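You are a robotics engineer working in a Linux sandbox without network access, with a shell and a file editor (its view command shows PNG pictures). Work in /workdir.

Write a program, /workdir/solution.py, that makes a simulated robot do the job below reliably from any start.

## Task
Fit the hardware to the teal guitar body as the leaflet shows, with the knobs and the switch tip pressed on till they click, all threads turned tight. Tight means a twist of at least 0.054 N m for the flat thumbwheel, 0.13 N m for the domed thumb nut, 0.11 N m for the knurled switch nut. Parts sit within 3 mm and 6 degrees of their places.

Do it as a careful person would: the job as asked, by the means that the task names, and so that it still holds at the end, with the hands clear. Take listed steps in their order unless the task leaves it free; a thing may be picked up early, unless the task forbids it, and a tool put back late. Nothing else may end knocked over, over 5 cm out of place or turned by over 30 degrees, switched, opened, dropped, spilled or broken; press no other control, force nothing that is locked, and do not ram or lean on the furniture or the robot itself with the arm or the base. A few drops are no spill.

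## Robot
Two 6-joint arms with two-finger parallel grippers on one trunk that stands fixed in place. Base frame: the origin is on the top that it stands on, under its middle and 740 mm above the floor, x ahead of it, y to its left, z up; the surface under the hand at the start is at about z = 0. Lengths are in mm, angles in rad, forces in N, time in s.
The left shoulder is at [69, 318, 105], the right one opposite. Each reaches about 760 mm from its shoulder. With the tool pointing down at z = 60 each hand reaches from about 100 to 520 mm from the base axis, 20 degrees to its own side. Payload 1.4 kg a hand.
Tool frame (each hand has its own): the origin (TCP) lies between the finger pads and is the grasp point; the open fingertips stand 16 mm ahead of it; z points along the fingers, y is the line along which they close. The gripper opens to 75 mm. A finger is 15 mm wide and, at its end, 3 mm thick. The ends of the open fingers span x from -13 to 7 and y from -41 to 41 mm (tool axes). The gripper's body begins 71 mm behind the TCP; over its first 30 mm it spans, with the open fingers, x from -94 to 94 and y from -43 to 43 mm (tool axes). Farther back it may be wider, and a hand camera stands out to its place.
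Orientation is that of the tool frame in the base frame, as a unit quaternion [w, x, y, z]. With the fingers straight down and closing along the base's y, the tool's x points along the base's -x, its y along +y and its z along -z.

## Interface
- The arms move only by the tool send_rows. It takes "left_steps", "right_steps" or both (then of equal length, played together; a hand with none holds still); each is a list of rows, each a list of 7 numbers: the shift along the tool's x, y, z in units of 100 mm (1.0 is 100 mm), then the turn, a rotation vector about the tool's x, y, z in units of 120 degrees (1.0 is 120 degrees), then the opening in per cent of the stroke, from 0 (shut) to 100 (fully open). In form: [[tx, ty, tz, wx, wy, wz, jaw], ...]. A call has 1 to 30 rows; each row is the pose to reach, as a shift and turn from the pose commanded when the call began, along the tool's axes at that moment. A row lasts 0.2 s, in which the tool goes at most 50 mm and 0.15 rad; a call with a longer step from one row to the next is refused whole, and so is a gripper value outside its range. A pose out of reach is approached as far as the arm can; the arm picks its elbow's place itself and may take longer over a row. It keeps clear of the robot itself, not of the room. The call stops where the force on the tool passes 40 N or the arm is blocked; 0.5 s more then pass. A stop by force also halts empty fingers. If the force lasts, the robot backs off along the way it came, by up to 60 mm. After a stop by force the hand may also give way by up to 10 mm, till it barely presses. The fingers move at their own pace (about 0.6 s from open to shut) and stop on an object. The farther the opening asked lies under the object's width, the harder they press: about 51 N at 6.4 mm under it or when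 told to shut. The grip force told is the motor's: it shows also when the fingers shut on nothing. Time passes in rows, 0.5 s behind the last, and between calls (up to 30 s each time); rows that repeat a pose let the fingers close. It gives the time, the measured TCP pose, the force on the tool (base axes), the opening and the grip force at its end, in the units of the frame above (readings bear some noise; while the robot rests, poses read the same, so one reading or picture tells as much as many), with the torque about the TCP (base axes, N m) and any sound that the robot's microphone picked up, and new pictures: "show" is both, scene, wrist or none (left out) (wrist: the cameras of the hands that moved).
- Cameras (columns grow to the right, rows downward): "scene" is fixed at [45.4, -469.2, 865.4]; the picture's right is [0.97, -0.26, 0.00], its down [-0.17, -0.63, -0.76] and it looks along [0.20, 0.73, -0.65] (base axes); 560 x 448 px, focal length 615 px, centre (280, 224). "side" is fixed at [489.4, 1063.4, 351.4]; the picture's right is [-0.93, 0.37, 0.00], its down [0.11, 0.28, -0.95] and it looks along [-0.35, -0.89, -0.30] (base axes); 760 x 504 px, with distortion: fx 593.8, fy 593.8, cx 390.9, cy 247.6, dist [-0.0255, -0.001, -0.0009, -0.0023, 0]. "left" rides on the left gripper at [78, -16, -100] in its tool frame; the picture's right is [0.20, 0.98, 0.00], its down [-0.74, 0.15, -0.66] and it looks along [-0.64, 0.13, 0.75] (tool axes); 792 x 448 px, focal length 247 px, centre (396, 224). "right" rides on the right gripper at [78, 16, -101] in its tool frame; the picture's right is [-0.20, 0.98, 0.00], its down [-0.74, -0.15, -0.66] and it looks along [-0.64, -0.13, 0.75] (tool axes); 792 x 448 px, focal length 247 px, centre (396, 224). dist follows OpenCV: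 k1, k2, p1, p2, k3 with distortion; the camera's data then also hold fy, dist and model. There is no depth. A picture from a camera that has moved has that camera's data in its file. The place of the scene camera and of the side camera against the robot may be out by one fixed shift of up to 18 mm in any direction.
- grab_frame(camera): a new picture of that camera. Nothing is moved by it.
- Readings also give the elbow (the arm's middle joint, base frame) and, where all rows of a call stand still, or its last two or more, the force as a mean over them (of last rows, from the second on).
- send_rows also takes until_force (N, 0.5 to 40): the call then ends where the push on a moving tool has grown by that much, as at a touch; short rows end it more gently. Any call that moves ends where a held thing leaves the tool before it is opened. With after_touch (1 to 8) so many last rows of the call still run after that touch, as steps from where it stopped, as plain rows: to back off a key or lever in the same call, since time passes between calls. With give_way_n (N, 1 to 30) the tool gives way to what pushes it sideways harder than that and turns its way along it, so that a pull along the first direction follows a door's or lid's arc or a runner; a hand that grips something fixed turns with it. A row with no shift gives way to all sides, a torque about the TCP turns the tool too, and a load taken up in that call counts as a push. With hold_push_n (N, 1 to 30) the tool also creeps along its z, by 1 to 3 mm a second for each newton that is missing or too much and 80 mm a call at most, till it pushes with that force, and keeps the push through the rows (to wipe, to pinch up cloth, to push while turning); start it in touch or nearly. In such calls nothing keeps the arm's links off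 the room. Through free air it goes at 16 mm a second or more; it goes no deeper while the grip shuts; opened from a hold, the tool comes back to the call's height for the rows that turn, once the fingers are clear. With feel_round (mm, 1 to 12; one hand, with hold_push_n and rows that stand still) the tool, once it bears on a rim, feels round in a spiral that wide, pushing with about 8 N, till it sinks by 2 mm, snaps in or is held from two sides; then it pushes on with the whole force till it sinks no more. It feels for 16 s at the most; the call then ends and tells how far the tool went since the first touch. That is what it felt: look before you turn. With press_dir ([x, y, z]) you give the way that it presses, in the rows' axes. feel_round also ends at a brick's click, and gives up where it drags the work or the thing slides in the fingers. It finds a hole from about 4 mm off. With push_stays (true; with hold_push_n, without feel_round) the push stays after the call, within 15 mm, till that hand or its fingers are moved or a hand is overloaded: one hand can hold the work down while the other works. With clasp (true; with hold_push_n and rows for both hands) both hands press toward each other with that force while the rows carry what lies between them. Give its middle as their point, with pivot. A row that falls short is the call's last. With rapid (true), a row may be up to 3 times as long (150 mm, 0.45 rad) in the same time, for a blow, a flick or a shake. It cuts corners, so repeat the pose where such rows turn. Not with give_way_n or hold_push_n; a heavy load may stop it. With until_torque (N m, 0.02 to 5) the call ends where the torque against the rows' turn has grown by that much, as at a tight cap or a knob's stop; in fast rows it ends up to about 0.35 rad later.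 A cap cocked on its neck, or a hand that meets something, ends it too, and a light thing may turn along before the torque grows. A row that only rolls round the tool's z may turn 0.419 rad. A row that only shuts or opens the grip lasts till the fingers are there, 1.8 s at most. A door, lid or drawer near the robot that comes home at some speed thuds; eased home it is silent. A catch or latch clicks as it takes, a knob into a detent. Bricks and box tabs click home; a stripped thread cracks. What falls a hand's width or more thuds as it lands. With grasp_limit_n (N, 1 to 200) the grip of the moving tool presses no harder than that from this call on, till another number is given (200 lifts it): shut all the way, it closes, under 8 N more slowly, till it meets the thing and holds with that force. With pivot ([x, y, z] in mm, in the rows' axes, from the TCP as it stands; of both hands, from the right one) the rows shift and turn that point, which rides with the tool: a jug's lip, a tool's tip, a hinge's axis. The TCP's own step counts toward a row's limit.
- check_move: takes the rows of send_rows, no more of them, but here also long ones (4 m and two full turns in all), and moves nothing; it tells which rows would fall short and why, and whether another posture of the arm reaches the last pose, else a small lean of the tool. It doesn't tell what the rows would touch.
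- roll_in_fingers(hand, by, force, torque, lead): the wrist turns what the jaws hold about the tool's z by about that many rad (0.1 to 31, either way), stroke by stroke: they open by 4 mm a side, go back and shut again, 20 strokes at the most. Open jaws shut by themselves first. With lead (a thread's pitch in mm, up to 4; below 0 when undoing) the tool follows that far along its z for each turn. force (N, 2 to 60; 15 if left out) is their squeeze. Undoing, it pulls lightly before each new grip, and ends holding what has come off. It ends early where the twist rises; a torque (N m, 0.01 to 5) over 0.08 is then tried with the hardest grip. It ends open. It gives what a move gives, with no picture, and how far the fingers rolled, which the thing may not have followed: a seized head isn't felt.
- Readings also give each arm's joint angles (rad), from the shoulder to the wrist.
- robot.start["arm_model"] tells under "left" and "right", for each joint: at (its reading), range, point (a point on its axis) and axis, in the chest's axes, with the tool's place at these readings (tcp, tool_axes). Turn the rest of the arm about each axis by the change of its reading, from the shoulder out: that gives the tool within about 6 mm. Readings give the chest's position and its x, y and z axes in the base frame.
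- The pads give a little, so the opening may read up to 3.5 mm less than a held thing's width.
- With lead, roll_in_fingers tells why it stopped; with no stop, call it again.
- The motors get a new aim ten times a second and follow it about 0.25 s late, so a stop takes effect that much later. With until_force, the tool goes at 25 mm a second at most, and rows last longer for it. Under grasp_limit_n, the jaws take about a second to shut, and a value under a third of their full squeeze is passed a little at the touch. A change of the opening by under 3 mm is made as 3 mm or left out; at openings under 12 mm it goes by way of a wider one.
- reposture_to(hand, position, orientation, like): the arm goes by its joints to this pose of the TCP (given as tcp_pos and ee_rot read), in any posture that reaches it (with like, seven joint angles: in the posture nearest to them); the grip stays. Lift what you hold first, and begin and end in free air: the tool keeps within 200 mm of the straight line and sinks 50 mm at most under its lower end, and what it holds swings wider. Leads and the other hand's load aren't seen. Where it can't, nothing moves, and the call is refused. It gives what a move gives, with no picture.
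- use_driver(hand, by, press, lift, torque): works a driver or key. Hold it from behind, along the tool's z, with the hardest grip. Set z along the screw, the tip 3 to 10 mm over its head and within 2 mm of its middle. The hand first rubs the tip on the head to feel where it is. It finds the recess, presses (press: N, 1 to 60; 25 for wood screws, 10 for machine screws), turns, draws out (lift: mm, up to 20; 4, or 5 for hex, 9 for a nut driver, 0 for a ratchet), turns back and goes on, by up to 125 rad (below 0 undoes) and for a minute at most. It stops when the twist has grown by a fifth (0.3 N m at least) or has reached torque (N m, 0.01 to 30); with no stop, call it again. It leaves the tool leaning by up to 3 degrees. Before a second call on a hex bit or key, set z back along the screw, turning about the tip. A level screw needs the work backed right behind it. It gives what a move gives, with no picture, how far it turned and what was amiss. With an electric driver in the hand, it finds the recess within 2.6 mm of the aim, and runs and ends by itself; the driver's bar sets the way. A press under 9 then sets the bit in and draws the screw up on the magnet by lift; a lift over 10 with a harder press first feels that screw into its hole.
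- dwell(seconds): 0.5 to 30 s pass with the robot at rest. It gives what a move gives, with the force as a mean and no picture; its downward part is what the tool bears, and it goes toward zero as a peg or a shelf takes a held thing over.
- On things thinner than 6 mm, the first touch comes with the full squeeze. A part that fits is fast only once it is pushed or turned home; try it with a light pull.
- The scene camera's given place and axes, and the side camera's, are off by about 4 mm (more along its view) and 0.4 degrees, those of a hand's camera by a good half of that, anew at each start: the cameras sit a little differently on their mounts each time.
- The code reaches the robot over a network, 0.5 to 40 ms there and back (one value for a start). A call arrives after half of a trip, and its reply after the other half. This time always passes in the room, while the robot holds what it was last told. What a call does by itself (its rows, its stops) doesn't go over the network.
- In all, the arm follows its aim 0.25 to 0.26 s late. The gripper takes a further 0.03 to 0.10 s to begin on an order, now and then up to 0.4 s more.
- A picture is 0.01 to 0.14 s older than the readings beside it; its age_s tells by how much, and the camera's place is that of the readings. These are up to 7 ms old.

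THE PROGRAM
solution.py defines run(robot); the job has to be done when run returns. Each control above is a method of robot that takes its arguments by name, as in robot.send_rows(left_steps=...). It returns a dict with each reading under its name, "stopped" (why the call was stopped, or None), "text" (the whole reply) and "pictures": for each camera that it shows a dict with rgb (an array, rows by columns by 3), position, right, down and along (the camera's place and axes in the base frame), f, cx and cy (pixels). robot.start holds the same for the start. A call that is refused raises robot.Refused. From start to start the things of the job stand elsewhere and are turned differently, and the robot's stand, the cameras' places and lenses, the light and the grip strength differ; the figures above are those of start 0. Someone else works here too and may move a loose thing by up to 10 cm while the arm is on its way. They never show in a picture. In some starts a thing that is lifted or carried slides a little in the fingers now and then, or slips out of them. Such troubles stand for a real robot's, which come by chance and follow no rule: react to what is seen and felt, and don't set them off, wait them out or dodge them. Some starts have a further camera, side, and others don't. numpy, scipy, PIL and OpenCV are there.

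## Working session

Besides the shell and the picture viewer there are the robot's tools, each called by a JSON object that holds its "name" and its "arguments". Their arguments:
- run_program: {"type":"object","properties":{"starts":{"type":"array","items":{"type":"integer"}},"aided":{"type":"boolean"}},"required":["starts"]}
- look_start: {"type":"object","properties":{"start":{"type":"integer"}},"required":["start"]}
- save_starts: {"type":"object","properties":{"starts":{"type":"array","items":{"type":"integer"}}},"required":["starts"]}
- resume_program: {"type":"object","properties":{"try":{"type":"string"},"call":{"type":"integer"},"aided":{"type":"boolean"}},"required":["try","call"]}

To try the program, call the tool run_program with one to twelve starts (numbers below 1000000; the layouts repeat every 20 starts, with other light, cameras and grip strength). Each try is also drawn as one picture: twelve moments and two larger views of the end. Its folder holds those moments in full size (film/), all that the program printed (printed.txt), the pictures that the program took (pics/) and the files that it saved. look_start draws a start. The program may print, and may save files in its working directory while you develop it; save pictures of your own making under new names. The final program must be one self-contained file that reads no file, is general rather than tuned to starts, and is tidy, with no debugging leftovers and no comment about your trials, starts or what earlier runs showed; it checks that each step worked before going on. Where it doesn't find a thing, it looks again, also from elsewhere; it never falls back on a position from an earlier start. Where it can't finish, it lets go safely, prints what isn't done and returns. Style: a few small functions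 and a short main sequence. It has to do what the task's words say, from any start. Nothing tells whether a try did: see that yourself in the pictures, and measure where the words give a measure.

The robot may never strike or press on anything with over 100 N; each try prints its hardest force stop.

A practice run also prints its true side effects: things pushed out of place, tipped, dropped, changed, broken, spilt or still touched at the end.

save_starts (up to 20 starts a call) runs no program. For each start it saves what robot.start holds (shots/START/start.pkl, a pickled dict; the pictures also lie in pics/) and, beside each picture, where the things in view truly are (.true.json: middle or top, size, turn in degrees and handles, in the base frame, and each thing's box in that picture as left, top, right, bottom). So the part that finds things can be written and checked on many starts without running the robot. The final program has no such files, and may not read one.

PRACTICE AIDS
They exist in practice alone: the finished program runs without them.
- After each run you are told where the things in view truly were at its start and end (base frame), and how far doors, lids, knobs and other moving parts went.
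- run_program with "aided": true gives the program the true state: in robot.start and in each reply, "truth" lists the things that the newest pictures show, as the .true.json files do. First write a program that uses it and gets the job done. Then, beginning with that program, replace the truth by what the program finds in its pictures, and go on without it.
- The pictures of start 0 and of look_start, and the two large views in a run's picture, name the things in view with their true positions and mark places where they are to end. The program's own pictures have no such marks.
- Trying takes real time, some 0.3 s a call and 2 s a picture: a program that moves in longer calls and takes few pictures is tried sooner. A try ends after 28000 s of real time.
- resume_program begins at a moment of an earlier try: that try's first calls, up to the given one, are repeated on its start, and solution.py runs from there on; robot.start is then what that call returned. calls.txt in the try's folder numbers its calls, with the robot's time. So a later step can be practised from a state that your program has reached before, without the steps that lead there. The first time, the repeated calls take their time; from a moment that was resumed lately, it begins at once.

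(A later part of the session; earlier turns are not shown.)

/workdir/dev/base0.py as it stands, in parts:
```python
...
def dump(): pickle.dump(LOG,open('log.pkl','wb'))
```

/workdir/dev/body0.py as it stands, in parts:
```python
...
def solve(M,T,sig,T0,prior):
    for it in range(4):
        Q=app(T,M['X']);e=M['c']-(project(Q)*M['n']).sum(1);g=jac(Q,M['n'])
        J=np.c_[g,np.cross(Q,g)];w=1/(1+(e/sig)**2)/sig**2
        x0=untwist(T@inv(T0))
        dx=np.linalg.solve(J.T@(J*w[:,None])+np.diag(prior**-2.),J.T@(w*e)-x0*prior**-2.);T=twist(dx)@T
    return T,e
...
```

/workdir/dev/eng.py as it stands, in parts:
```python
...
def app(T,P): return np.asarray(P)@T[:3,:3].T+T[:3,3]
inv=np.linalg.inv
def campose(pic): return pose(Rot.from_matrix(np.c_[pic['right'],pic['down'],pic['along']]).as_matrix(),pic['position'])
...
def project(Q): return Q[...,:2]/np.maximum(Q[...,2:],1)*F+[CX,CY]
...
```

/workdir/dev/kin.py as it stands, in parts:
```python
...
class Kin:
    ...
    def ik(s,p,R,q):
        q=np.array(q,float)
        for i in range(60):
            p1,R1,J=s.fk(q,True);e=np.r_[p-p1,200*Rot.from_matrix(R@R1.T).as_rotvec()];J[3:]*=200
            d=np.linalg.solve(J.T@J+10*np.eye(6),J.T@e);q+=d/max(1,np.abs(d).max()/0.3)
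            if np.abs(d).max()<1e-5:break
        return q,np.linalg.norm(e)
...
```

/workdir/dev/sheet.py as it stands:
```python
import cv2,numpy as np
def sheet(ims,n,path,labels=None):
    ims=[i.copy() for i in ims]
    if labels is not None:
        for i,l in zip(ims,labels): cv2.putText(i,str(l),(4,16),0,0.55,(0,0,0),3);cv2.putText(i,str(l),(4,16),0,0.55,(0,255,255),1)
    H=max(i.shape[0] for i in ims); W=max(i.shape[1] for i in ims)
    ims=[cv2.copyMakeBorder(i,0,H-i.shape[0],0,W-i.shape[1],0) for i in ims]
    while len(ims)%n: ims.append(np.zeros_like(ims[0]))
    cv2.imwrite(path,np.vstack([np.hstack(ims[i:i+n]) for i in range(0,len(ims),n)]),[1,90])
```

```bash
cd /workdir/dev && cat > crops.py <<'EOF'
from eng import *
from sheet import *
import pickle,sys
L=pickle.load(open('../runs/008_start20/log.pkl','rb'))
def crop(k,half,s):
    tag,r,pic=L[k];uv=project(app(inv(campose(pic)),[tag[1][0]+3,tag[1][1]+8,6]))
    M=np.array([[s,0,s*(half[0]-uv[0])],[0,s,s*(half[1]-uv[1])]])
    return cv2.warpAffine(np.ascontiguousarray(pic['rgb'][:,:,::-1]),M,(int(2*half[0]*s),int(2*half[1]*s)),flags=cv2.INTER_CUBIC)
ks=[7,8,9,10,11,12,13,14,15,16,17,18,19,20,21,22,23,24]
sheet([crop(k,(135,75),2) for k in ks],3,'../view/a.jpg',ks)
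EOF
python3 crops.py
```

```text
(no output)
```

View /workdir/view/a.jpg

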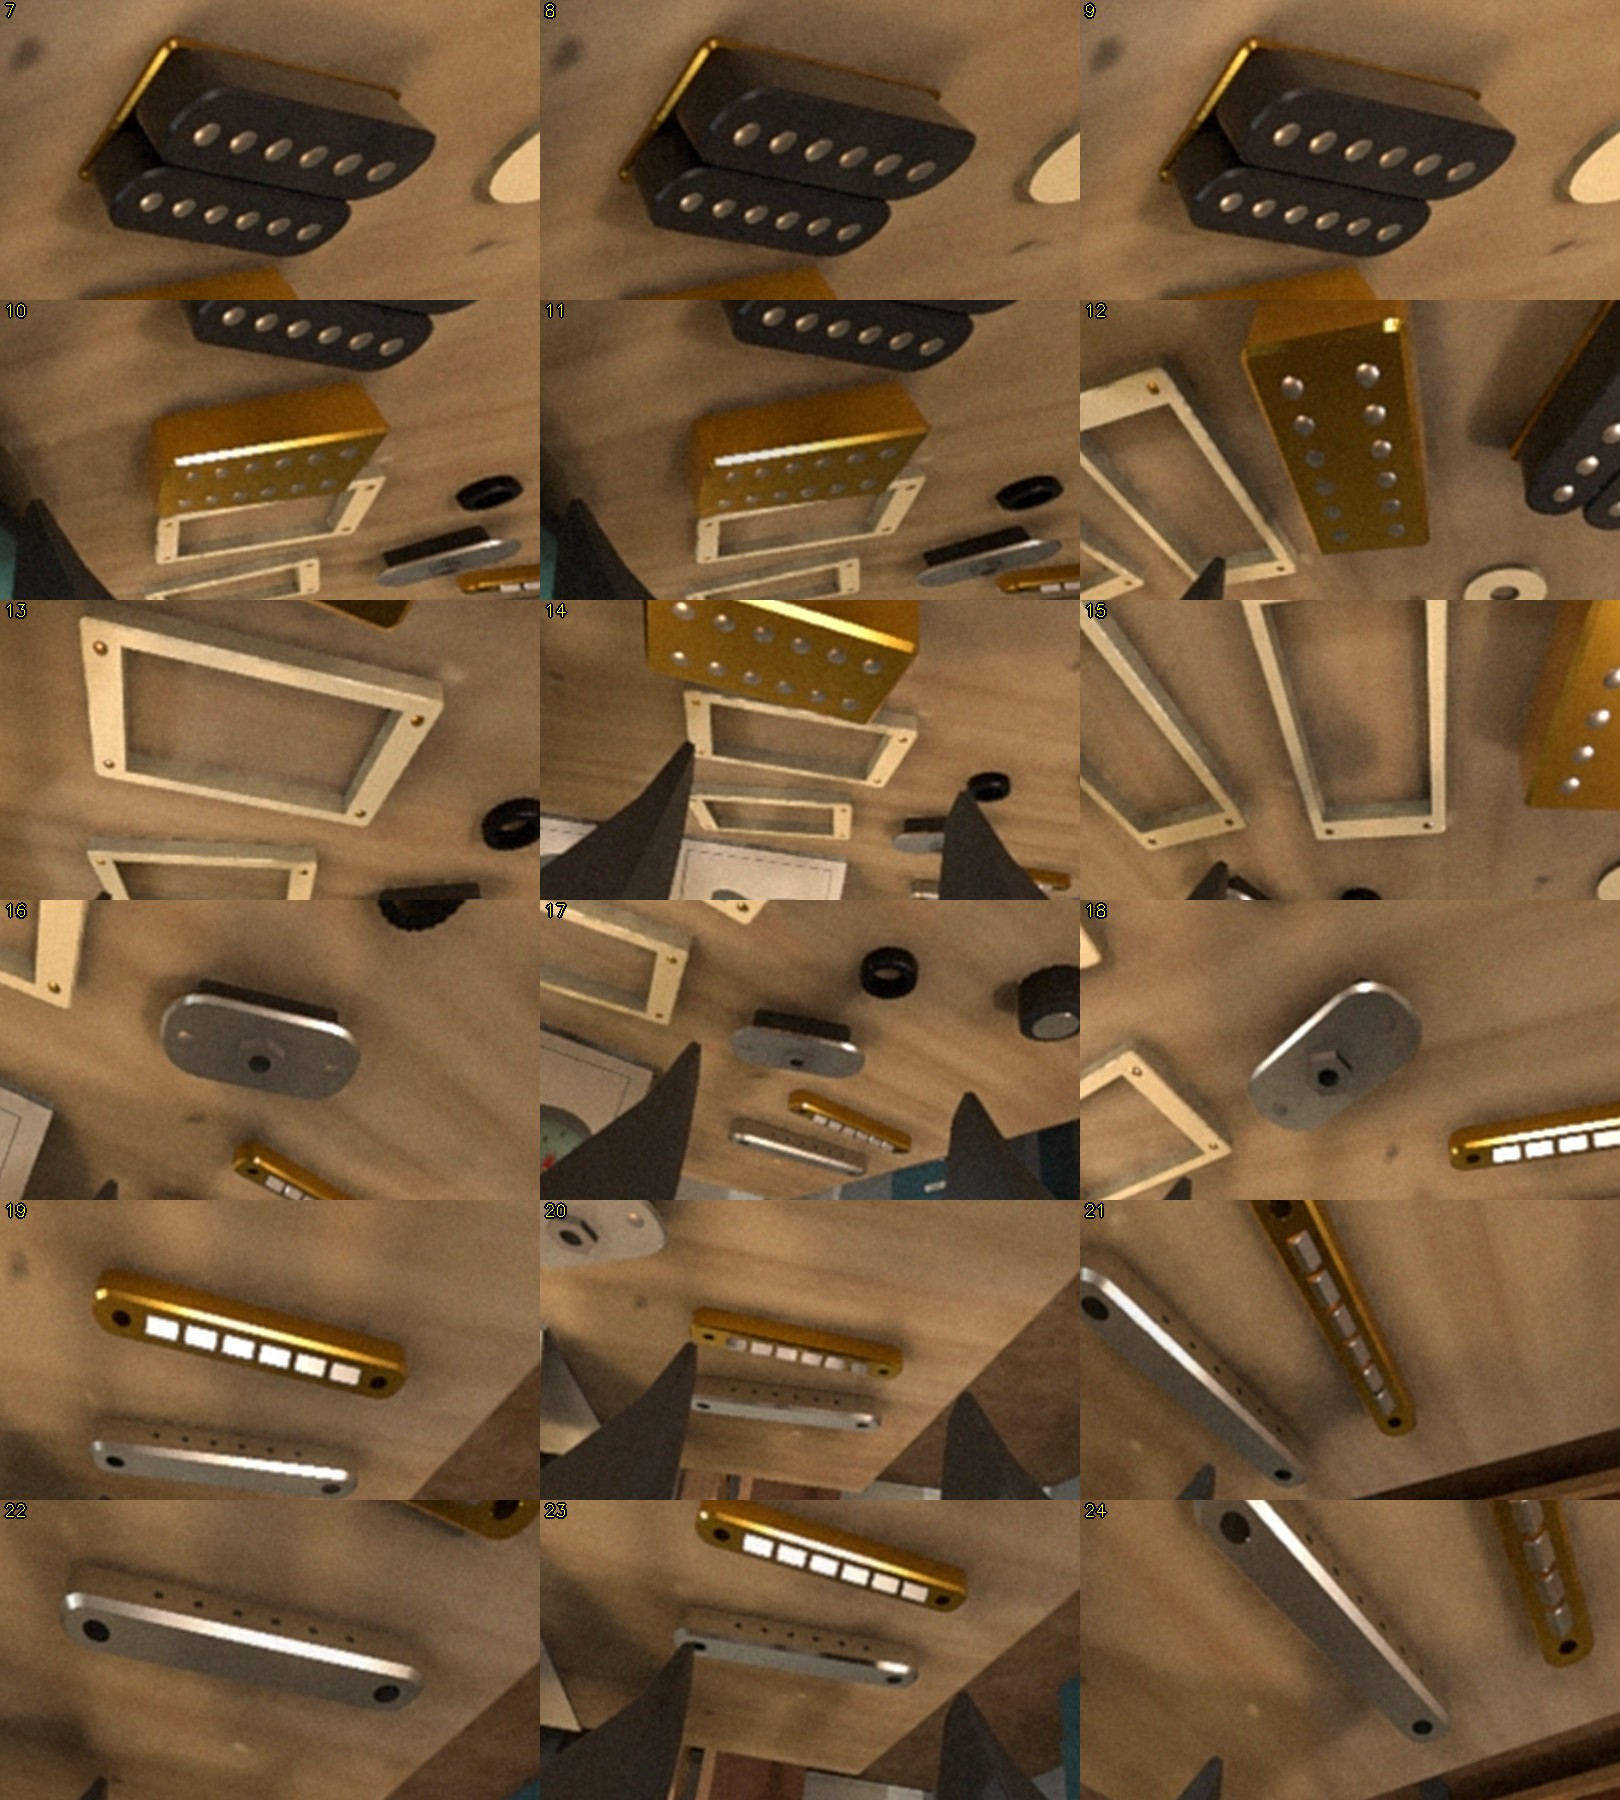

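```bash
cd /workdir/dev && cat > crops2.py <<'EOF'
exec(open('crops.py').read().split('ks=')[0])
ks=[4,5,6]+list(range(25,43))
sheet([crop(k,(38,38),3) for k in ks],7,'../view/a.jpg',ks)
EOF
python3 crops2.py; cat > reach.py <<'EOF'
from kin import *
st=pickle.load(open('../shots/0/start.pkl','rb'));K=Kin(st,'left')
for z in(15,60,80,100):
  for tl in(0,10):
    o=[]
    for yaw in(0,30,60,90,110):
        q=np.array([0,.45,1.3,1.4,1.57,0]);best=0
        for r in range(380,640,4):
            q,e=K.ik(np.array([60+r,300,z]),Rot.from_euler('y',-tl,degrees=True).as_matrix()@Rot.from_euler('z',yaw,degrees=True).as_matrix()@np.diag([-1.,1,-1]),q)
            if e<.1 and (q>K.rng[:,0]).all() and (q<K.rng[:,1]).all():best=r;qb=q
        o.append(best)
    print(z,tl,o,qb.round(2))
EOF
python3 reach.py
```

```text
15 0 [464, 472, 488, 508, 524] [-0.08  1.17  0.46  1.52  1.57  1.84]
15 10 [508, 516, 532, 552, 568] [-0.08  1.19  0.44  1.34  1.56  1.84]
60 0 [444, 448, 464, 484, 500] [-0.08  0.98  0.64  1.52  1.57  1.83]
60 10 [492, 500, 516, 536, 552] [-0.08  1.09  0.46  1.42  1.56  1.84]
80 0 [428, 432, 448, 468, 484] [-0.09  0.88  0.75  1.51  1.57  1.83]
80 10 [484, 488, 504, 528, 544] [-0.08  1.05  0.44  1.47  1.56  1.84]
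100 0 [412, 416, 432, 452, 468] [-0.09  0.79  0.82  1.53  1.57  1.83]
100 10 [472, 476, 492, 516, 532] [-0.08  0.97  0.51  1.48  1.56  1.84]
```

View /workdir/view/a.jpg

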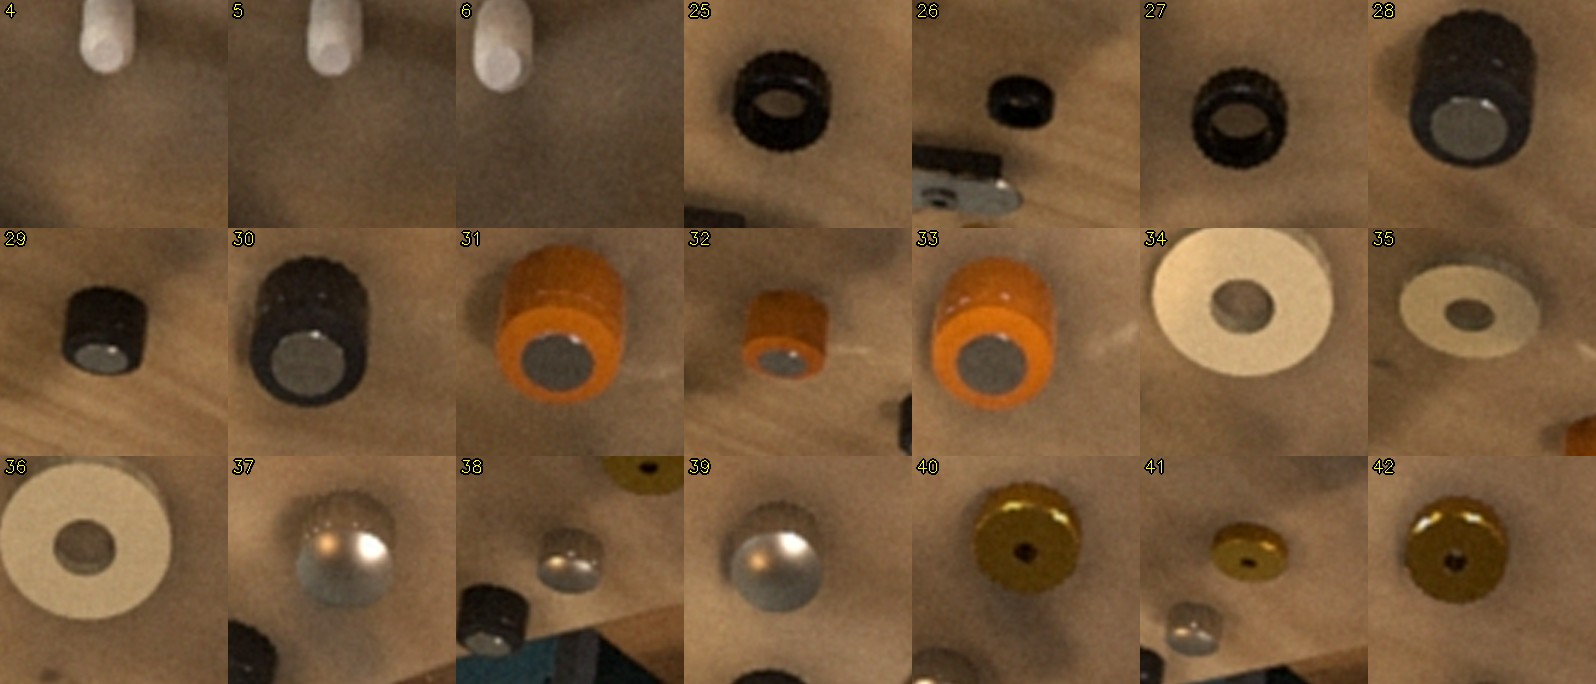

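```bash
mkdir -p /workdir/src && cd /workdir/src
cat > 10_geometry.py <<'EOF'
"""Fit the hardware to the teal guitar body, in the order of the leaflet.

Everything is measured with the hand cameras, by fitting the outlines of known
shapes to the edges in a picture. Lengths are in mm and angles in degrees.
"""
import itertools
from dataclasses import dataclass, field

import cv2
import numpy as np
from scipy.optimize import least_squares

inv, norm, rad = np.linalg.inv, np.linalg.norm, np.radians


class Trouble(Exception):
    """A step did not work out."""


# ------------------------------------------------------------------ poses

def twist(x):
    """The pose for a shift and a rotation vector (rad)."""
    pose = np.eye(4)
    pose[:3, :3], pose[:3, 3] = cv2.Rodrigues(np.array(x[3:], float))[0], x[:3]
    return pose


def untwist(pose):
    return np.r_[pose[:3, 3], cv2.Rodrigues(np.ascontiguousarray(pose[:3, :3]))[0].ravel()]


def shift(x=0.0, y=0.0, z=0.0):
    return twist([x, y, z, 0, 0, 0])


def turn(degrees, axis=(0, 0, 1)):
    return twist([0, 0, 0, *rad(degrees) * np.array(axis, float)])


def apply(pose, points):
    return np.asarray(points) @ pose[:3, :3].T + pose[:3, 3]


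def bearing(vector):
    return np.degrees(np.arctan2(vector[1], vector[0]))


def tilt(pose):
    """The angle between a pose's z axis and the vertical."""
    return np.degrees(np.arccos(min(1.0, abs(pose[2, 2]))))


def spread(x, y, z, lean, yaw):
    """Standard deviations of a pose."""
    return np.r_[x, y, z, rad([lean, lean, yaw])]


DOWN = turn(180, (0, 1, 0))
EOF
cat > 20_shapes.py <<'EOF'


# ------------------------------------------------------------------ shapes
# A shape is a list of convex point sets: solids, and flat marks such as holes.
# A part stands on its origin, with its long side along x.

def disc(radius, z, x=0.0, y=0.0):
    angle = rad(np.arange(0, 360, 12))
    return np.c_[x + radius * np.cos(angle), y + radius * np.sin(angle), np.full(30, z)]


def plate(length, width, z, corner=0.0, x=0.0, y=0.0):
    angle = rad(np.arange(7.5, 360, 15))
    rim = np.c_[np.cos(angle), np.sin(angle)]
    rim = np.sign(rim) * [length / 2 - corner, width / 2 - corner] + corner * rim / rim.max()
    return np.c_[rim + [x, y], np.full(24, z)]


def lathe(profile, x=0.0, y=0.0):
    return np.vstack([disc(radius, z, x, y) for radius, z in profile])


def bar(length, width, foot, top, corner=0.0, bevel=0.0, x=0.0, y=0.0):
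    return np.vstack([plate(length - 2 * cut, width - 2 * cut, z, max(corner - cut, 0), x, y)
                      for cut, z in ((0, foot), (0, top - bevel), (bevel, top))])


def peg(radius, foot, top, x, y):
    return lathe([(radius, foot), (radius, top - 1), (radius - 0.8, top)], x, y)


FINGER_END = 15.0
FINGER_CUTS = [(6.1, -5.6, -0.1, 3.1, 14.0), (5.9, -24.7, 0.4, 5.8, -7.9), (6.2, -76.7, 4.3, 28.8, -64.0)]


def fingers(gap):
    """The lower and upper halves of both fingers in the tool frame."""
    cuts = [np.array([[front, gap / 2 + inner, z], [front, gap / 2 + outer, z], [back, gap / 2 + inner, z]])
            for front, back, inner, outer, z in FINGER_CUTS]
    return [np.vstack(cuts[k:k + 2]) * [1, side, 1] for side in (1, -1) for k in (0, 1)]


# The body's origin is on its top, in the middle of the cavity next to the bridge.
BODY_HEIGHT = 44.0
BRIDGE_CAVITY, NECK_CAVITY, JACK_CAVITY, SWITCH = (0, 0), (0, -76), (-78, -32), (72, -90)
POSTS, STUDS = [(-37, 46), (37, 46)], [(-41, 88), (41, 88)]
NECK_POTS, TAIL_POTS = [(-110, 26), (-80, 58)], [(-116, 84), (-82, 122)]
CAVITIES = [plate(71.4, 39.4, 0, 0, *BRIDGE_CAVITY), plate(71.4, 39.4, 0, 0, *NECK_CAVITY),
            plate(19.4, 41.4, 0, 0, *JACK_CAVITY), plate(44, 42, 0, 0, 0, -134.1)]
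PEGS = ([peg(1.9, 1.9, 22.7, *at) for at in POSTS] + [lathe([(5.1, 0), (5.1, 1.9)], *at) for at in POSTS]
        + [peg(2.8, 0, 21.6, *at) for at in STUDS] + [peg(2.9, 2, 11.8, *at) for at in NECK_POTS + TAIL_POTS]
        + [peg(5.7, 0, 11, *SWITCH), peg(1.8, 11, 26.4, *SWITCH)])
EOF
cat > 30_vision.py <<'EOF'


# ------------------------------------------------------------------ fitting shapes to pictures

def teal(colour):
    return (colour[..., 1] - colour[..., 0]) / (colour[..., 1] + colour[..., 0] + 20)


def sample(image, pixels):
    grid = np.asarray(pixels, np.float32).reshape(-1, np.shape(pixels)[-2], 2)
    values = cv2.remap(image, grid, None, cv2.INTER_LINEAR, borderMode=cv2.BORDER_REPLICATE)
    return values.reshape(np.shape(pixels)[:-1] + image.shape[2:])


@dataclass
class Fit:
    pose: np.ndarray        # in the camera's frame
    weight: np.ndarray      # what the edges tell about a twist of that pose
    edges: int              # points of the outline that lie on an edge
    support: float          # their share of the visible outline


class View:
    """A picture of a hand camera, with the pose of the camera."""

    def __init__(self, picture, arm):
        self.image = cv2.GaussianBlur(picture['rgb'].astype(np.float32), (0, 0), 0.6)
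        self.focal, self.centre = picture['f'], np.array([picture['cx'], picture['cy']]) - 0.5
        self.joints, self.gap, self.camera = arm.joints, arm.gap, arm.tool @ arm.mount
        self.hidden = np.zeros(self.image.shape[:2], np.uint8)
        self.hidden[300:, 170:620] = 1
        self.hide(fingers(self.gap), inv(arm.mount))

    def project(self, pose, points):
        points = apply(pose, points)
        return points[..., :2] / np.maximum(points[..., 2:], 5) * self.focal + self.centre

    def hull(self, pose, points):
        return cv2.convexHull(np.round(self.project(pose, points)).astype(np.int32))

    def hide(self, shape, pose):
        for solid in shape:
            cv2.fillConvexPoly(self.hidden, self.hull(pose, solid), 1)
            cv2.polylines(self.hidden, [self.hull(pose, solid)], True, 1, 5)

    def shows(self, pixels):
        inside = ((pixels > 3) & (pixels < np.array(self.hidden.shape[::-1]) - 4)).all(-1)
        column, row = np.moveaxis(np.where(inside[..., None], pixels + 0.5, 0).astype(int), -1, 0)
        return inside & (self.hidden[row, column] == 0)

    def outline(self, shape, pose, screens=()):
        """Visible points on a shape's outlines, and their outward normals in the picture."""
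        heights = np.full(self.hidden.shape, -1e3, np.float32)
        for solid in sorted([*shape, *screens], key=lambda points: points[:, 2].max()):
            if np.ptp(solid[:, 2]) > 0 and apply(pose, solid)[:, 2].min() > 10:
                cv2.fillConvexPoly(heights, self.hull(pose, solid), solid[:, 2].max())
        found = [np.zeros((0, 6))]
        for solid in shape:
            if apply(pose, solid)[:, 2].min() > 10:
                pixels = self.project(pose, solid)
                start = cv2.convexHull(pixels.astype(np.float32), returnPoints=False).ravel()
                end = np.roll(start, -1)
                side = pixels[end] - pixels[start]
                length = norm(side, axis=1) + 1e-9
                along = np.arange(1, min(length.sum(), 3000), 2.0)
                k = np.searchsorted(np.cumsum(length), along)
                share = 1 - (np.cumsum(length)[k] - along) / length[k]
                points = solid[start[k]] + share[:, None] * (solid[end[k]] - solid[start[k]])
                normals = side[k, ::-1] * [1, -1] / length[k, None]
                found.append(np.c_[points, normals, np.full(len(k), solid[:, 2].max())])
        points, normals, top = np.split(np.vstack(found), [3, 5], axis=1)
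        pixels = self.project(pose, points)
        seen = np.flatnonzero(self.shows(pixels))
        outer, inner = (heights[tuple(np.round(pixels[seen] + step * normals[seen]).astype(int).T[::-1])]
                        for step in (2.5, -1.5))
        seen = seen[(outer < points[seen, 2] + 0.5) & (inner < top[seen, 0] + 0.1)]
        return points[seen], normals[seen]

    def edges(self, pixels, normals, reach, on_teal):
        """How far along each normal the likeliest edge lies, and how strong it is."""
        steps = np.arange(-reach - 3, reach + 3.1, 0.5)
        line, across = pixels[:, None] + steps[:, None] * normals[:, None], normals[:, None, ::-1] * [1, -1]
        colours = sum(sample(self.image, line + side * across) for side in (-1, 0, 1)) / 3
        slope = norm(colours[:, 6:-4] - colours[:, 4:-6], axis=2)
        inner, outer, steps = colours[:, 1:-9], colours[:, 9:-1], steps[5:-5]
        strength = slope / np.sqrt(20 + (inner + outer).mean(2) / 2)
        if on_teal:
            strength *= np.clip((teal(outer) - teal(inner)) / 0.15, 0, 1) * np.clip(teal(outer) / 0.1 + 0.5, 0, 1)
            strength *= np.clip((0.12 - teal(inner)) / 0.1, 0, 1)
        peaks = (slope[:, 1:-1] >= slope[:, 2:]) & (slope[:, 1:-1] > slope[:, :-2])
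        strength = strength[:, 1:-1] * peaks * np.exp(-(steps[1:-1] / reach) ** 2)
        row, best = np.arange(len(pixels)), strength.argmax(1)
        left, middle, right = (slope[row, best + k] for k in range(3))
        return steps[best + 1] + 0.25 * (left - right) / np.minimum(left - 2 * middle + right, -1e-6), strength[row, best]

    def fit(self, shape, guess, doubt, reaches=(4, 3, 2, 2), screens=(), on_teal=False, start=None):
        """Move a shape from a guessed pose, no further than doubt suggests, onto the picture's edges."""
        pose = guess if start is None else start
        for reach in reaches:
            points, normals = self.outline(shape, pose, screens)
            if len(points) < 6:
                return Fit(pose, np.zeros((6, 6)), 0, 0.0)
            pixels = self.project(pose, points)
            offset, strength = self.edges(pixels, normals, reach, on_teal)
            goal, trust = (pixels * normals).sum(1) + offset, np.clip(strength / 0.6 - 0.5, 0, 1)
            for _ in range(3):
                seen = apply(pose, points)
                error = goal - (self.project(pose, points) * normals).sum(1)
                pull = np.c_[normals, -(normals * seen[:, :2]).sum(1) / seen[:, 2]] * self.focal / seen[:, 2:]
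                pull = pull @ pose[:3, :3]
                slopes = np.c_[pull, np.cross(points, pull)]
                weights = trust / (1 + (4 * error / reach) ** 2) / (reach / 2) ** 2
                weight = slopes.T @ (slopes * weights[:, None])
                away = untwist(inv(guess) @ pose) / doubt ** 2
                pose = pose @ twist(np.linalg.solve(weight + np.diag(doubt ** -2), slopes.T @ (weights * error) - away))
        hits = trust * (abs(error) < 0.9)
        return Fit(pose, weight, int(hits.sum()), hits.mean())

    def from_above(self, image, xs, ys, z):
        """An image of this view, redrawn on a level grid at height z; and where that is seen."""
        grid = np.stack(np.broadcast_arrays(xs[:, None], ys[None], z), -1)
        pixels = self.project(inv(self.camera), grid)
        return sample(image, pixels), self.shows(pixels)
EOF
cat > 40_arm.py <<'EOF'


# ------------------------------------------------------------------ arms

JOINTS = [0, 1, 3, 4, 5, 6]
STROKE = 75.0
TRAVEL_HEIGHT = 122.0
LINK_MASSES = np.array([0, 1.5, 1.0, 0.5, 0.4, 0.8])
# Joint offsets, sag per N m, the tool's seat and the arm's foot, as far as they are likely to be off.
LIKELY_ERRORS = np.r_[rad([2] * 6), rad([0.3] * 6), spread(0.5, 0.5, 0.5, 0.3, 0.3), spread(0.5, 0.5, 0.5, 0.1, 0.1)]


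def reported_pose(reply, side):
    w, *axis = reply[side + '_ee_rot']
    return twist([*reply[side + '_tcp_pos'], *np.array(axis) / norm(axis) * 2 * np.arctan2(norm(axis), w)])


class Arm:
    """One arm. Its poses are true ones: the errors of its readings are allowed for."""

    def __init__(self, robot, side):
        self.robot, self.side, self.reply = robot, side, robot.start
        model, chest = robot.start['arm_model'][side], np.array(robot.start['chest position'])
        self.zero, self.limits, self.pivots, self.axes = (np.array(model[key], float)[JOINTS]
                                                          for key in ('at', 'range', 'point', 'axis'))
        self.pivots += chest
        self.flange = shift(*model['tcp'] + chest)
        self.flange[:3, :3] = np.transpose(model['tool_axes'])
        self.flange = twist(untwist(self.flange))
        picture = robot.start['pictures'][side]
        camera = shift(*picture['position'])
        camera[:3, :3] = np.c_[picture['right'], picture['down'], picture['along']]
        self.mount = inv(reported_pose(robot.start, side)) @ twist(untwist(camera))
        self.errors, self.drift = np.zeros(len(LIKELY_ERRORS)), np.eye(4)
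        self.aim, self.home, self.opening = self.chain(self.joints)[0], self.joints, STROKE

    joints = property(lambda self: np.array(self.reply[self.side + '_joint angles'])[JOINTS])
    gap = property(lambda self: self.reply[self.side + '_finger_gap'])
    force = property(lambda self: np.array(self.reply[self.side + '_contact_force']))
    tool = property(lambda self: self.drift @ self.tool_at(self.joints))
    foot = property(lambda self: self.pivots[0, :2])

    def chain(self, joints):
        """The tool's pose, the joints' axes and points on them, as the robot reckons them."""
        pose, axes, pivots = np.eye(4), [], []
        for angle, axis, pivot in zip(joints - self.zero, self.axes, self.pivots):
            axes.append(pose[:3, :3] @ axis)
            pivots.append(apply(pose, pivot))
            step = twist([0, 0, 0, *axis * angle])
            step[:3, 3] = pivot - step[:3, :3] @ pivot
            pose = pose @ step
        return pose @ self.flange, np.array(axes), np.array(pivots)

    def tool_at(self, joints):
        offsets, sag, seat, foot = self.errors.reshape(4, 6)
        pose, axes, pivots = self.chain(joints)
        centres = (pivots + np.vstack([pivots[1:], apply(pose, [10, 0, -60])])) / 2
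        levers = np.triu(np.ones((6, 6))) * LINK_MASSES
        moments = levers @ centres - levers.sum(1)[:, None] * pivots
        torques = (axes * np.cross(moments, [0, 0, -9.81e-3])).sum(1)
        pose = self.chain(joints + offsets + sag * torques)[0] @ twist(seat)
        return shift(*self.foot) @ twist(foot) @ shift(*-self.foot) @ pose

    def joints_for(self, goal, margin=0.0):
        """Joint readings that put the tool at a pose, or None if it is out of reach."""
        out = bearing(goal[:2, 3] - self.foot)
        roll = (bearing(goal[:3, 1]) - 90 - out + 180) % 360 - 180
        joints = np.array([rad(out) * self.axes[0, 2], 0.5, 1.4, 1.2, 1.57, -rad(roll) * np.sign(self.axes[5, 2]) * -1])
        for _ in range(25):
            pose, (_, axes, pivots) = self.drift @ self.tool_at(joints), self.chain(joints)
            error = np.r_[goal[:3, 3] - pose[:3, 3], 200 * untwist(goal @ inv(pose))[3:]]
            if norm(error) < 0.05:
                inside = (joints > self.limits[:, 0] + margin) & (joints < self.limits[:, 1] - margin)
                return joints if inside.all() and joints[2] > 0.25 else None
            slopes = np.c_[np.cross(axes, pose[:3, 3] - pivots), 200 * axes].T
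            step = np.linalg.solve(slopes.T @ slopes + 10 * np.eye(6), slopes.T @ error)
            joints = joints + step / max(1, abs(step).max() / 0.4)
        return None

    def leaning(self, goal, degrees):
        """The pose leant outward, about its own origin, by so many degrees."""
        out = rad(bearing(goal[:2, 3] - self.foot))
        return shift(*goal[:3, 3]) @ turn(degrees, (np.sin(out), -np.cos(out), 0)) @ shift(*-goal[:3, 3]) @ goal

    def play(self, poses, **options):
        """Command poses, given as the robot reckons them, one to a row."""
        for first in range(0, len(poses), 30):
            batch = poses[first:first + 30]
            rows = [[*untwist(inv(self.aim) @ pose) / np.r_[[100] * 3, rad([120] * 3)], self.opening / STROKE * 100]
                    for pose in batch]
            self.reply = self.robot.send_rows(**{self.side + '_steps': np.array(rows).tolist()}, **options)
            self.aim = batch[-1]
            if self.reply['stopped'] or 'out of reach' in self.reply['text']:
                self.aim = self.chain(self.joints)[0]
                return False
        return True

    def line(self, start, end, step):
        move = untwist(inv(start) @ end)
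        count = int(max(norm(move[:3]) / step, norm(move[3:]) / 0.14)) + 1
        return [start @ twist(move * k / count) for k in range(1, count + 1)]

    def move(self, *goals, step=40, **options):
        """Go through poses in straight lines."""
        poses = [self.aim]
        for goal in goals:
            joints = self.joints_for(goal)
            if joints is None:
                raise Trouble('a pose is out of reach')
            poses += self.line(poses[-1], self.chain(joints)[0], step)
        return self.play(poses[1:], **options)

    def swing(self, joints, **options):
        """Go by the joints, without dipping on the way."""
        start, poses = self.joints, [self.aim]
        low, high = self.chain(start)[0], self.chain(joints)[0]
        route = []
        for share in np.linspace(0, 1, 121)[1:]:
            between = start + share * (joints - start)
            pose = self.chain(between)[0]
            dip = low[2, 3] + share * (high[2, 3] - low[2, 3]) - pose[2, 3]
            between[1] -= max(dip, 0) / max(norm(pose[:2, 3] - self.foot), 150)
            route.append(self.chain(between)[0])
        for pose, following in zip(route, route[1:]):
            if len(self.line(poses[-1], following, 45)) > 1:
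                poses += self.line(poses[-1], pose, 49)
        self.drift = np.eye(4)
        return self.play(poses[1:] + self.line(poses[-1], high, 49), **options)

    def aloft(self, goal):
        """Joints that hold the tool at or over a pose, leaning as much as that takes."""
        for lean in range(0, 50, 4):
            joints = self.joints_for(self.leaning(goal, lean), 0.04)
            if joints is not None:
                return joints
        raise Trouble('a pose is out of reach')

    def look(self):
        self.robot.dwell(seconds=0.5) if False else None
        return View(self.robot.grab_frame(camera=self.side)['pictures'][self.side], self)
EOF
cat > ../dev/build.py <<'EOF'
import glob,sys,os
root=os.path.dirname(os.path.dirname(os.path.abspath(__file__)))
src=''.join(open(f).read() for f in sorted(glob.glob(root+'/src/[0-9]*.py')))
open(root+'/dev/sol.py','w').write(src)
extra=''.join('\n\n'+open(f).read() for f in sys.argv[1:])
open(root+'/solution.py','w').write(src+extra)
EOF
cd ../dev && python3 build.py && cat > t1.py <<'EOF'
from sol import *
import pickle,time
np.set_printoptions(precision=2,suppress=True,linewidth=170)
class R: pass
for s in (0,3):
    r=R();r.start=pickle.load(open(f'../shots/{s}/start.pkl','rb'))
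    for side in('left','right'):
        a=Arm(r,side);print(a.axes[[0,5]].round(2).tolist(),a.foot)
        for yaw in(-100,0,100):
            t=time.time();T=shift(330,200*np.sign(a.foot[1]),60)@turn(yaw+bearing([270,-100*np.sign(a.foot[1])]))@DOWN;print(yaw,a.joints_for(T),round(time.time()-t,3))
        v=View(r.start['pictures'][side],a);v.hidden[:]=0;v.hidden[275:]=1
        t=time.time();f=v.fit([x*[1,1,-1] for x in fingers(a.gap)],inv(a.mount)@np.diag([1,1,-1,1.]),spread(2,2,2,.01,.01),(8,6,4,3,2,2));print(untwist(a.mount@f.pose@np.diag([1,1,-1,1.])),f.edges,f.support,time.time()-t)
EOF
python3 t1.py
```

```text
[[0.0, 0.0, -1.0], [0.0, -0.01, 1.0]] [ 60.1 300. ]
-100 [ 0.51  0.08  2.01  1.06  1.57 -1.59] 0.006
0 [0.36 0.26 1.8  1.09 1.57 0.  ] 0.003
100 [0.2  0.08 2.01 1.06 1.57 1.59] 0.005
[-1.58 -1.97  0.82  0.    0.   -0.  ] 213 0.75822836135969 0.0236661434173584
[[0.0, 0.0, 1.0], [-0.03, 0.0, -1.0]] [  60.1 -300. ]
-100 [0.2  0.08 2.01 1.06 1.57 1.59] 0.005
0 [ 0.35  0.26  1.8   1.09  1.57 -0.  ] 0.003
100 [ 0.51  0.08  2.01  1.06  1.57 -1.59] 0.005
[-0.55 -0.82 -3.49 -0.    0.    0.  ] 216 0.7613148194939036 0.022872447967529297
[[0.0, 0.0, -1.0], [0.01, -0.0, 1.0]] [ 60.1 300. ]
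-100 [ 0.51  0.08  2.01  1.06  1.57 -1.59] 0.006
0 [0.35 0.26 1.79 1.09 1.57 0.  ] 0.003
100 [0.2  0.08 2.   1.06 1.57 1.59] 0.005
[-2.64  2.86  4.09 -0.    0.    0.  ] 180 0.6480180719513551 0.0221707820892334
[[0.0, 0.0, 1.0], [-0.03, 0.0, -1.0]] [  60.1 -300. ]
-100 [0.2  0.08 2.   1.06 1.57 1.59] 0.005
0 [0.35 0.26 1.8  1.09 1.57 0.  ] 0.003
100 [ 0.51  0.08  2.    1.06  1.57 -1.59] 0.005
[ 1.69 -0.58 -1.65  0.   -0.   -0.  ] 221 0.7756234473876638 0.02275991439819336
```

```bash
cd /workdir/src && python3 - <<'EOF'
import re
s=open('10_geometry.py').read()
s=s.replace("\n\nDOWN = turn(180, (0, 1, 0))\n","")
s+="\n" if not s.endswith("\n") else ""
open('10_geometry.py','w').write(s)
s=open('20_shapes.py').read()
a=s.index("FINGER_END");b=s.index("# The body's origin")
s=s[:a]+'''# A hand's frame lies between the fingertips, with z up the fingers and x away from the camera.
TCP = shift(z=15) @ turn(180, (0, 1, 0))
FINGER_CUTS = [(-6.1, 5.6, -0.1, 3.1, 1.0), (-5.9, 24.7, 0.4, 5.8, 22.9), (-6.2, 76.7, 4.3, 28.8, 79.0)]


def fingers(gap):
    """The lower and upper halves of both fingers."""
    cuts = [np.array([[front, gap / 2 + inner, z], [front, gap / 2 + outer, z], [back, gap / 2 + inner, z]])
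            for front, back, inner, outer, z in FINGER_CUTS]
    return [np.vstack(cuts[k:k + 2]) * [1, side, 1] for side in (1, -1) for k in (0, 1)]


'''+s[b:]
open('20_shapes.py','w').write(s)
s=open('30_vision.py').read()
s=s.replace("arm.tool @ arm.mount","arm.hand @ arm.mount").replace("self.joints, self.gap, self.camera = arm.joints, arm.gap,","self.joints, self.gap, self.camera = arm.joints, arm.gap,")
open('30_vision.py','w').write(s)
s=open('40_arm.py').read()
s=s.replace("self.flange = twist(untwist(self.flange))","self.flange = squared(self.flange) @ inv(TCP)")
s=s.replace("inv(reported_pose(robot.start, side)) @ twist(untwist(camera))","inv(self.chain(self.joints)[0]) @ squared(camera)")
a=s.index("def reported_pose");b=s.index("class Arm")
s=s[:a]+'''def squared(pose):
    """The pose with exactly square axes."""
    left, _, right = np.linalg.svd(pose[:3, :3])
    return np.block([[left @ right, pose[:3, 3:]], [pose[3]]])


'''+s[b:]
s=s.replace("tool = property(lambda self: self.drift @ self.tool_at","hand = property(lambda self: self.drift @ self.tool_at").replace("tool_at","hand_at")
s=s.replace("apply(pose, [10, 0, -60])","apply(pose, [-10, 0, 75])")
s=s.replace("roll = (bearing(goal[:3, 1]) - 90 - out + 180)","roll = (bearing(goal[:3, 0]) - out + 180)").replace("-rad(roll) * np.sign(self.axes[5, 2]) * -1","rad(roll) * np.sign(self.axes[5, 2])")
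s=s.replace("untwist(inv(self.aim) @ pose) / np.r_[[100] * 3, rad([120] * 3)]","untwist(inv(self.aim @ TCP) @ pose @ TCP) / ROW_UNITS")
s=s.replace("TRAVEL_HEIGHT = 122.0","ROW_UNITS = np.r_[[100] * 3, rad([120] * 3)]\nTRAVEL_HEIGHT = 110.0")
s=s.replace("        self.robot.dwell(seconds=0.5) if False else None\n","")
s=s.replace("self.line(poses[-1], pose, 49)","self.line(poses[-1], pose, 47)").replace("self.line(poses[-1], high, 49)","self.line(poses[-1], high, 47)")
s=s.replace("the tool's","the hand's").replace("The tool's","The hand's").replace("the tool","the hand")
open('40_arm.py','w').write(s)
EOF
cat > 50_body.py <<'EOF'


# ------------------------------------------------------------------ the body, and calibration by it

def spot_body(view):
    """A rough pose of the body, from its bare cavities in the teal top; and how well they match."""
    xs, ys = np.arange(0, 760, 2.0), np.arange(-560, 560, 2.0)
    colour, seen = view.from_above(view.image, xs, ys, BODY_HEIGHT)
    top = (np.clip(teal(colour) / 0.1, -1, 1) * seen).astype(np.float32)
    best = (-1, None)
    for yaw in range(-42, 43, 6):
        holes = np.zeros((181, 181), np.uint8)
        for cavity in CAVITIES:
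            cv2.fillConvexPoly(holes, np.round(apply(turn(yaw), cavity)[:, 1::-1] / 2 + 90).astype(np.int32), 1)
        rim = cv2.dilate(holes, np.ones((13, 13))) - holes
        match = cv2.filter2D(top, -1, np.float32(rim / rim.sum() - holes / holes.sum()) / 2)
        i, j = np.unravel_index(match.argmax(), match.shape)
        best = max(best, (match[i, j], shift(xs[i], ys[j], BODY_HEIGHT) @ turn(yaw)), key=lambda pair: pair[0])
    return best


def fit_bare_body(view, rough):
    guess, doubt = inv(view.camera) @ rough, spread(15, 15, 15, 5, 5)
    first = view.fit(CAVITIES, guess, doubt, (12, 9, 7, 5, 4), PEGS, on_teal=True)
    return view.fit(CAVITIES + PEGS, guess, doubt, (4, 3, 3, 2, 2), on_teal=True, start=first.pose)


def seat_camera(arm, views):
    """Find where the camera sits on the hand, from the fingers in its pictures."""
    mounts = []
    for view in views:
        masked, view.hidden = view.hidden, np.zeros_like(view.hidden)
        view.hidden[270:] = 1
        fit = view.fit(fingers(view.gap), inv(arm.mount), spread(3, 3, 3, 0.01, 0.01), (8, 6, 4, 3, 2, 2))
        mounts.append(inv(fit.pose)[:3, 3])
        view.hidden = masked
    arm.mount[:3, 3] = np.median(mounts, axis=0)


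def calibrate(arms, sights, body):
    """Find the arms' errors and the body's pose, from (arm, view, fit) of the body."""
    def unpack(values):
        for arm, errors in zip(arms, values[4:].reshape(len(arms), -1)):
            arm.errors = errors * LIKELY_ERRORS
        return shift(values[0], values[1], BODY_HEIGHT + values[2]) @ turn(values[3])

    def misfit(values):
        placed = unpack(values)
        gaps = [scale @ untwist(inv(fit.pose) @ inv(arm.hand_at(view.joints) @ arm.mount) @ placed)
                for (arm, view, fit), scale in zip(sights, scales)]
        return np.r_[np.ravel(gaps), values[2], values[4:]]

    play = np.diag(spread(0.7, 0.7, 0.7, 0.2, 0.2) ** 2)
    scales = [inv(np.linalg.cholesky(play + inv(fit.weight + 1e-6 * np.eye(6)))) for _, _, fit in sights]
    start = np.r_[body[:2, 3], 0, bearing(body[:3, 0]), np.concatenate([arm.errors / LIKELY_ERRORS for arm in arms])]
    return unpack(least_squares(misfit, start, loss='soft_l1', f_scale=2, max_nfev=12).x)


def look_from(arm, x, y, yaw, height=TRAVEL_HEIGHT):
    arm.swing(arm.aloft(shift(x, y, height) @ turn(yaw)))
    return arm.look()


def find_body(arms):
    """Look for the body with one hand after the other, and return its rough pose."""
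    for out, arm in itertools.product((-38, -10, -60), arms):
        out *= np.sign(arm.foot[1])
        view = look_from(arm, *apply(turn(out), [250, 0, 0])[:2] + arm.foot, out, TRAVEL_HEIGHT + 15)
        match, rough = spot_body(view)
        fit = fit_bare_body(view, rough)
        arm.swing(arm.home)
        if match > 0.5 and fit.support > 0.4:
            return rough
    raise Trouble('the teal body was not found')


def study_body(arms, body):
    """Look at the body from several sides with each hand, and calibrate the arms by it."""
    sights = []
    for arm in arms:
        views = []
        middle = apply(body, [-25, 0, 0])[:2] - arm.foot
        for roll, back, radius in ((0, 60, 380), (50, 50, 430), (95, 40, 430), (20, 60, 200), (-50, 60, 330), (-95, 40, 430)):
            place = middle - apply(turn(bearing(middle) + roll), [back, 0, 0])[:2]
            place *= min(1, radius / norm(place))
            yaw = bearing(middle - place + 1e-3) * 0.5 + (bearing(place) + roll) * 0.5
            views.append(look_from(arm, *place + arm.foot, yaw, TRAVEL_HEIGHT + 10))
            match, rough = spot_body(views[-1])
            fit = fit_bare_body(views[-1], rough)
            if match > 0.4 and fit.support > 0.4:
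                sights.append((arm, views[-1], fit))
        seat_camera(arm, views)
        arm.swing(arm.home)
    return calibrate(arms, sights, body)
EOF
cat > ../dev/dbg.py <<'EOF'
# ---- debug harness
import pickle, time, traceback
np.set_printoptions(precision=2, suppress=True, linewidth=200)
_log = open('log.txt', 'w', buffering=1)
_n = [0]
def log(*a): print(*a, file=_log)
_view_init = View.__init__
def _vi(self, picture, arm):
    _view_init(self, picture, arm); _n[0] += 1; self.n = _n[0]
    cv2.imwrite(f'v{self.n:03d}.png', picture['rgb'][:, :, ::-1])
    pickle.dump(dict(side=arm.side, joints=arm.joints, gap=arm.gap, hand=arm.hand, mount=arm.mount.copy(), truth=arm.reply.get('truth'), call=_calls[0]), open(f'v{self.n:03d}.pkl', 'wb'))
    log(f'  [view {self.n}]')
View.__init__ = _vi
_calls = [0]
class Spy:
    def __init__(s, robot): s._r = robot; s.start = robot.start; s.Refused = robot.Refused
    def __getattr__(s, name):
        f = getattr(s._r, name)
        def call(**k):
            r = f(**k); _calls[0] += 1
            if name not in ('grab_frame', 'check_move'):
                side = k.get('hand') or ('left' if 'left_steps' in k else 'right' if 'right_steps' in k else 'left')
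                opts = {a: b for a, b in k.items() if not a.endswith('_steps')}
                known = ('time_s', 'left_', 'right_', 'chest', 'left joints', 'right joints', 'truth')
                extra = ' | '.join(l for l in r['text'].split('\n') if l and not l.startswith(known))
                log(f"  #{_calls[0]} t={r['time_s']} {name} {side[0]} n={len(k.get(side + '_steps', []))} {opts or ''} tcp={r[side + '_tcp_pos']} F={r[side + '_contact_force']} M={r[side + '_wrist_torque']} gap={r[side + '_finger_gap']} g={r[side + '_grasp_force']} {extra}")
            return r
        return call
def show(T): return untwist(T) * [1, 1, 1, 57.296, 57.296, 57.296]
EOF
cat > ../dev/e_survey.py <<'EOF'
def run(robot):
    robot = Spy(robot)
    pickle.dump({k: v for k, v in robot.start.items() if k != 'pictures'} | {'pictures': {s: robot.start['pictures'][s] for s in ('left', 'right')}}, open('start.pkl', 'wb'))
    arms = [Arm(robot, s) for s in ('left', 'right')]
    body = find_body(arms); log('rough', show(body))
    body = study_body(arms, body); print('body', show(body))
    for a in arms: log(a.side, (a.errors / LIKELY_ERRORS).reshape(4, 6))
    pickle.dump((body, [(a.errors, a.mount) for a in arms], _n[0]), open('cal.pkl', 'wb'))
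    a = arms[0]
    for out, roll, r in [(o, 90, 300) for o in (-80, -50, -20, 10, 40)] + [(o, 0, 330) for o in (50, 15, -20)] + [(-30, -90, 260), (-65, 0, 260)]:
        look_from(a, *apply(turn(out), [r, 0, 0])[:2] + a.foot, out + roll)
EOF
cd ../dev && python3 build.py dbg.py e_survey.py && python3 -c "import sol"
```

```text
(no output)
```

{"name": "run_program", "arguments": {"starts": [3,6]}}

```text
start 3: the program ran to its end; ended at 79 s after 55 calls; force stops 0; side effects: none; picture: runs/011_start3/film.png
truly, at the start (base frame, mm): open black pickup middle [142.0, 220.0, 13.0], turned -34.0 degrees; cream pickup ring middle [322.0, 298.0, 4.0], turned -11.0 degrees; covered gold pickup middle [234.0, 330.0, 13.0], turned 13.0 degrees; cream pickup ring middle [439.0, 328.0, 4.0], turned 15.0 degrees; saddle bridge middle [433.0, 458.0, 7.0], turned -9.0 degrees; tailpiece middle [511.0, 465.0, 7.0], turned -11.0 degrees; jack plate middle [367.0, 492.0, 9.0], turned -95.0 degrees; cream switch washer middle [322.0, 395.0, 2.0], turned -92.0 degrees; flat thumbwheel middle [266.0, 466.0, 3.0], turned -73.0 degrees; domed thumb nut middle [160.0, 531.0, 7.0], turned -57.0 degrees; flat thumbwheel middle [122.0, 448.0, 3.0], turned -66.0 degrees; domed thumb nut middle [141.0, 359.0, 7.0], turned -73.0 degrees; black knob middle [386.0, 549.0, 8.0], turned -85.0 degrees; black knob middle [322.0, 507.0, 8.0], turned -89.0 degrees; orange knob middle [153.0, 307.0, 8.0], turned -80.0 degrees; orange knob middle [167.0, 416.0, 8.0], turned -72.0 degrees
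truly, at the end (base frame, mm): open black pickup middle [142.0, 220.0, 13.0], turned -34.0 degrees; cream pickup ring middle [322.0, 298.0, 4.0], turned -11.0 degrees; covered gold pickup middle [234.0, 330.0, 13.0], turned 13.0 degrees; cream pickup ring middle [439.0, 328.0, 4.0], turned 15.0 degrees; saddle bridge middle [433.0, 458.0, 7.0], turned -9.0 degrees; tailpiece middle [511.0, 465.0, 7.0], turned -11.0 degrees; jack plate middle [367.0, 492.0, 9.0], turned -95.0 degrees; cream switch washer middle [322.0, 395.0, 2.0], turned -92.0 degrees; flat thumbwheel middle [266.0, 466.0, 3.0], turned -73.0 degrees; domed thumb nut middle [160.0, 531.0, 7.0], turned -57.0 degrees; flat thumbwheel middle [122.0, 448.0, 3.0], turned -66.0 degrees; domed thumb nut middle [141.0, 359.0, 7.0], turned -73.0 degrees; black knob middle [386.0, 549.0, 8.0], turned -85.0 degrees; black knob middle [322.0, 507.0, 8.0], turned -89.0 degrees; orange knob middle [153.0, 307.0, 8.0], turned -80.0 degrees; orange knob middle [167.0, 416.0, 8.0], turned -72.0 degrees
body [332.29  81.55  44.09   0.     0.    -4.1 ]

start 6: the program ran to its end; ended at 63 s after 52 calls; force stops 0; side effects: none; picture: runs/011_start6/film.png
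truly, at the start (base frame, mm): open black pickup middle [134.0, 38.0, 13.0], turned 11.0 degrees; cream pickup ring middle [382.0, 134.0, 4.0], turned -2.0 degrees; covered gold pickup middle [283.0, 89.0, 13.0], turned 14.0 degrees; cream pickup ring middle [456.0, 107.0, 4.0], turned 6.0 degrees; saddle bridge middle [423.0, 253.0, 7.0], turned 2.0 degrees; tailpiece middle [479.0, 303.0, 7.0], turned -15.0 degrees; jack plate middle [374.0, 326.0, 9.0], turned -106.0 degrees; cream switch washer middle [320.0, 164.0, 2.0], turned -96.0 degrees; flat thumbwheel middle [267.0, 346.0, 3.0], turned -105.0 degrees; domed thumb nut middle [385.0, 261.0, 7.0], turned -90.0 degrees; flat thumbwheel middle [270.0, 180.0, 3.0], turned -92.0 degrees; domed thumb nut middle [147.0, 215.0, 7.0], turned -120.0 degrees; black knob middle [245.0, 266.0, 8.0], turned -122.0 degrees; black knob middle [297.0, 296.0, 8.0], turned -70.0 degrees; orange knob middle [102.0, 135.0, 8.0], turned -68.0 degrees; orange knob middle [201.0, 192.0, 8.0], turned -74.0 degrees
truly, at the end (base frame, mm): open black pickup middle [134.0, 38.0, 13.0], turned 11.0 degrees; cream pickup ring middle [382.0, 134.0, 4.0], turned -2.0 degrees; covered gold pickup middle [283.0, 89.0, 13.0], turned 14.0 degrees; cream pickup ring middle [456.0, 107.0, 4.0], turned 6.0 degrees; saddle bridge middle [423.0, 253.0, 7.0], turned 2.0 degrees; tailpiece middle [479.0, 303.0, 7.0], turned -15.0 degrees; jack plate middle [374.0, 326.0, 9.0], turned -106.0 degrees; cream switch washer middle [320.0, 164.0, 2.0], turned -96.0 degrees; flat thumbwheel middle [267.0, 346.0, 3.0], turned -105.0 degrees; domed thumb nut middle [385.0, 261.0, 7.0], turned -90.0 degrees; flat thumbwheel middle [270.0, 180.0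, 3.0], turned -92.0 degrees; domed thumb nut middle [147.0, 215.0, 7.0], turned -120.0 degrees; black knob middle [245.0, 266.0, 8.0], turned -122.0 degrees; black knob middle [297.0, 296.0, 8.0], turned -70.0 degrees; orange knob middle [102.0, 135.0, 8.0], turned -68.0 degrees; orange knob middle [201.0, 192.0, 8.0], turned -74.0 degrees
body [ 342.21 -139.94   44.15    0.      0.     -0.57]
```

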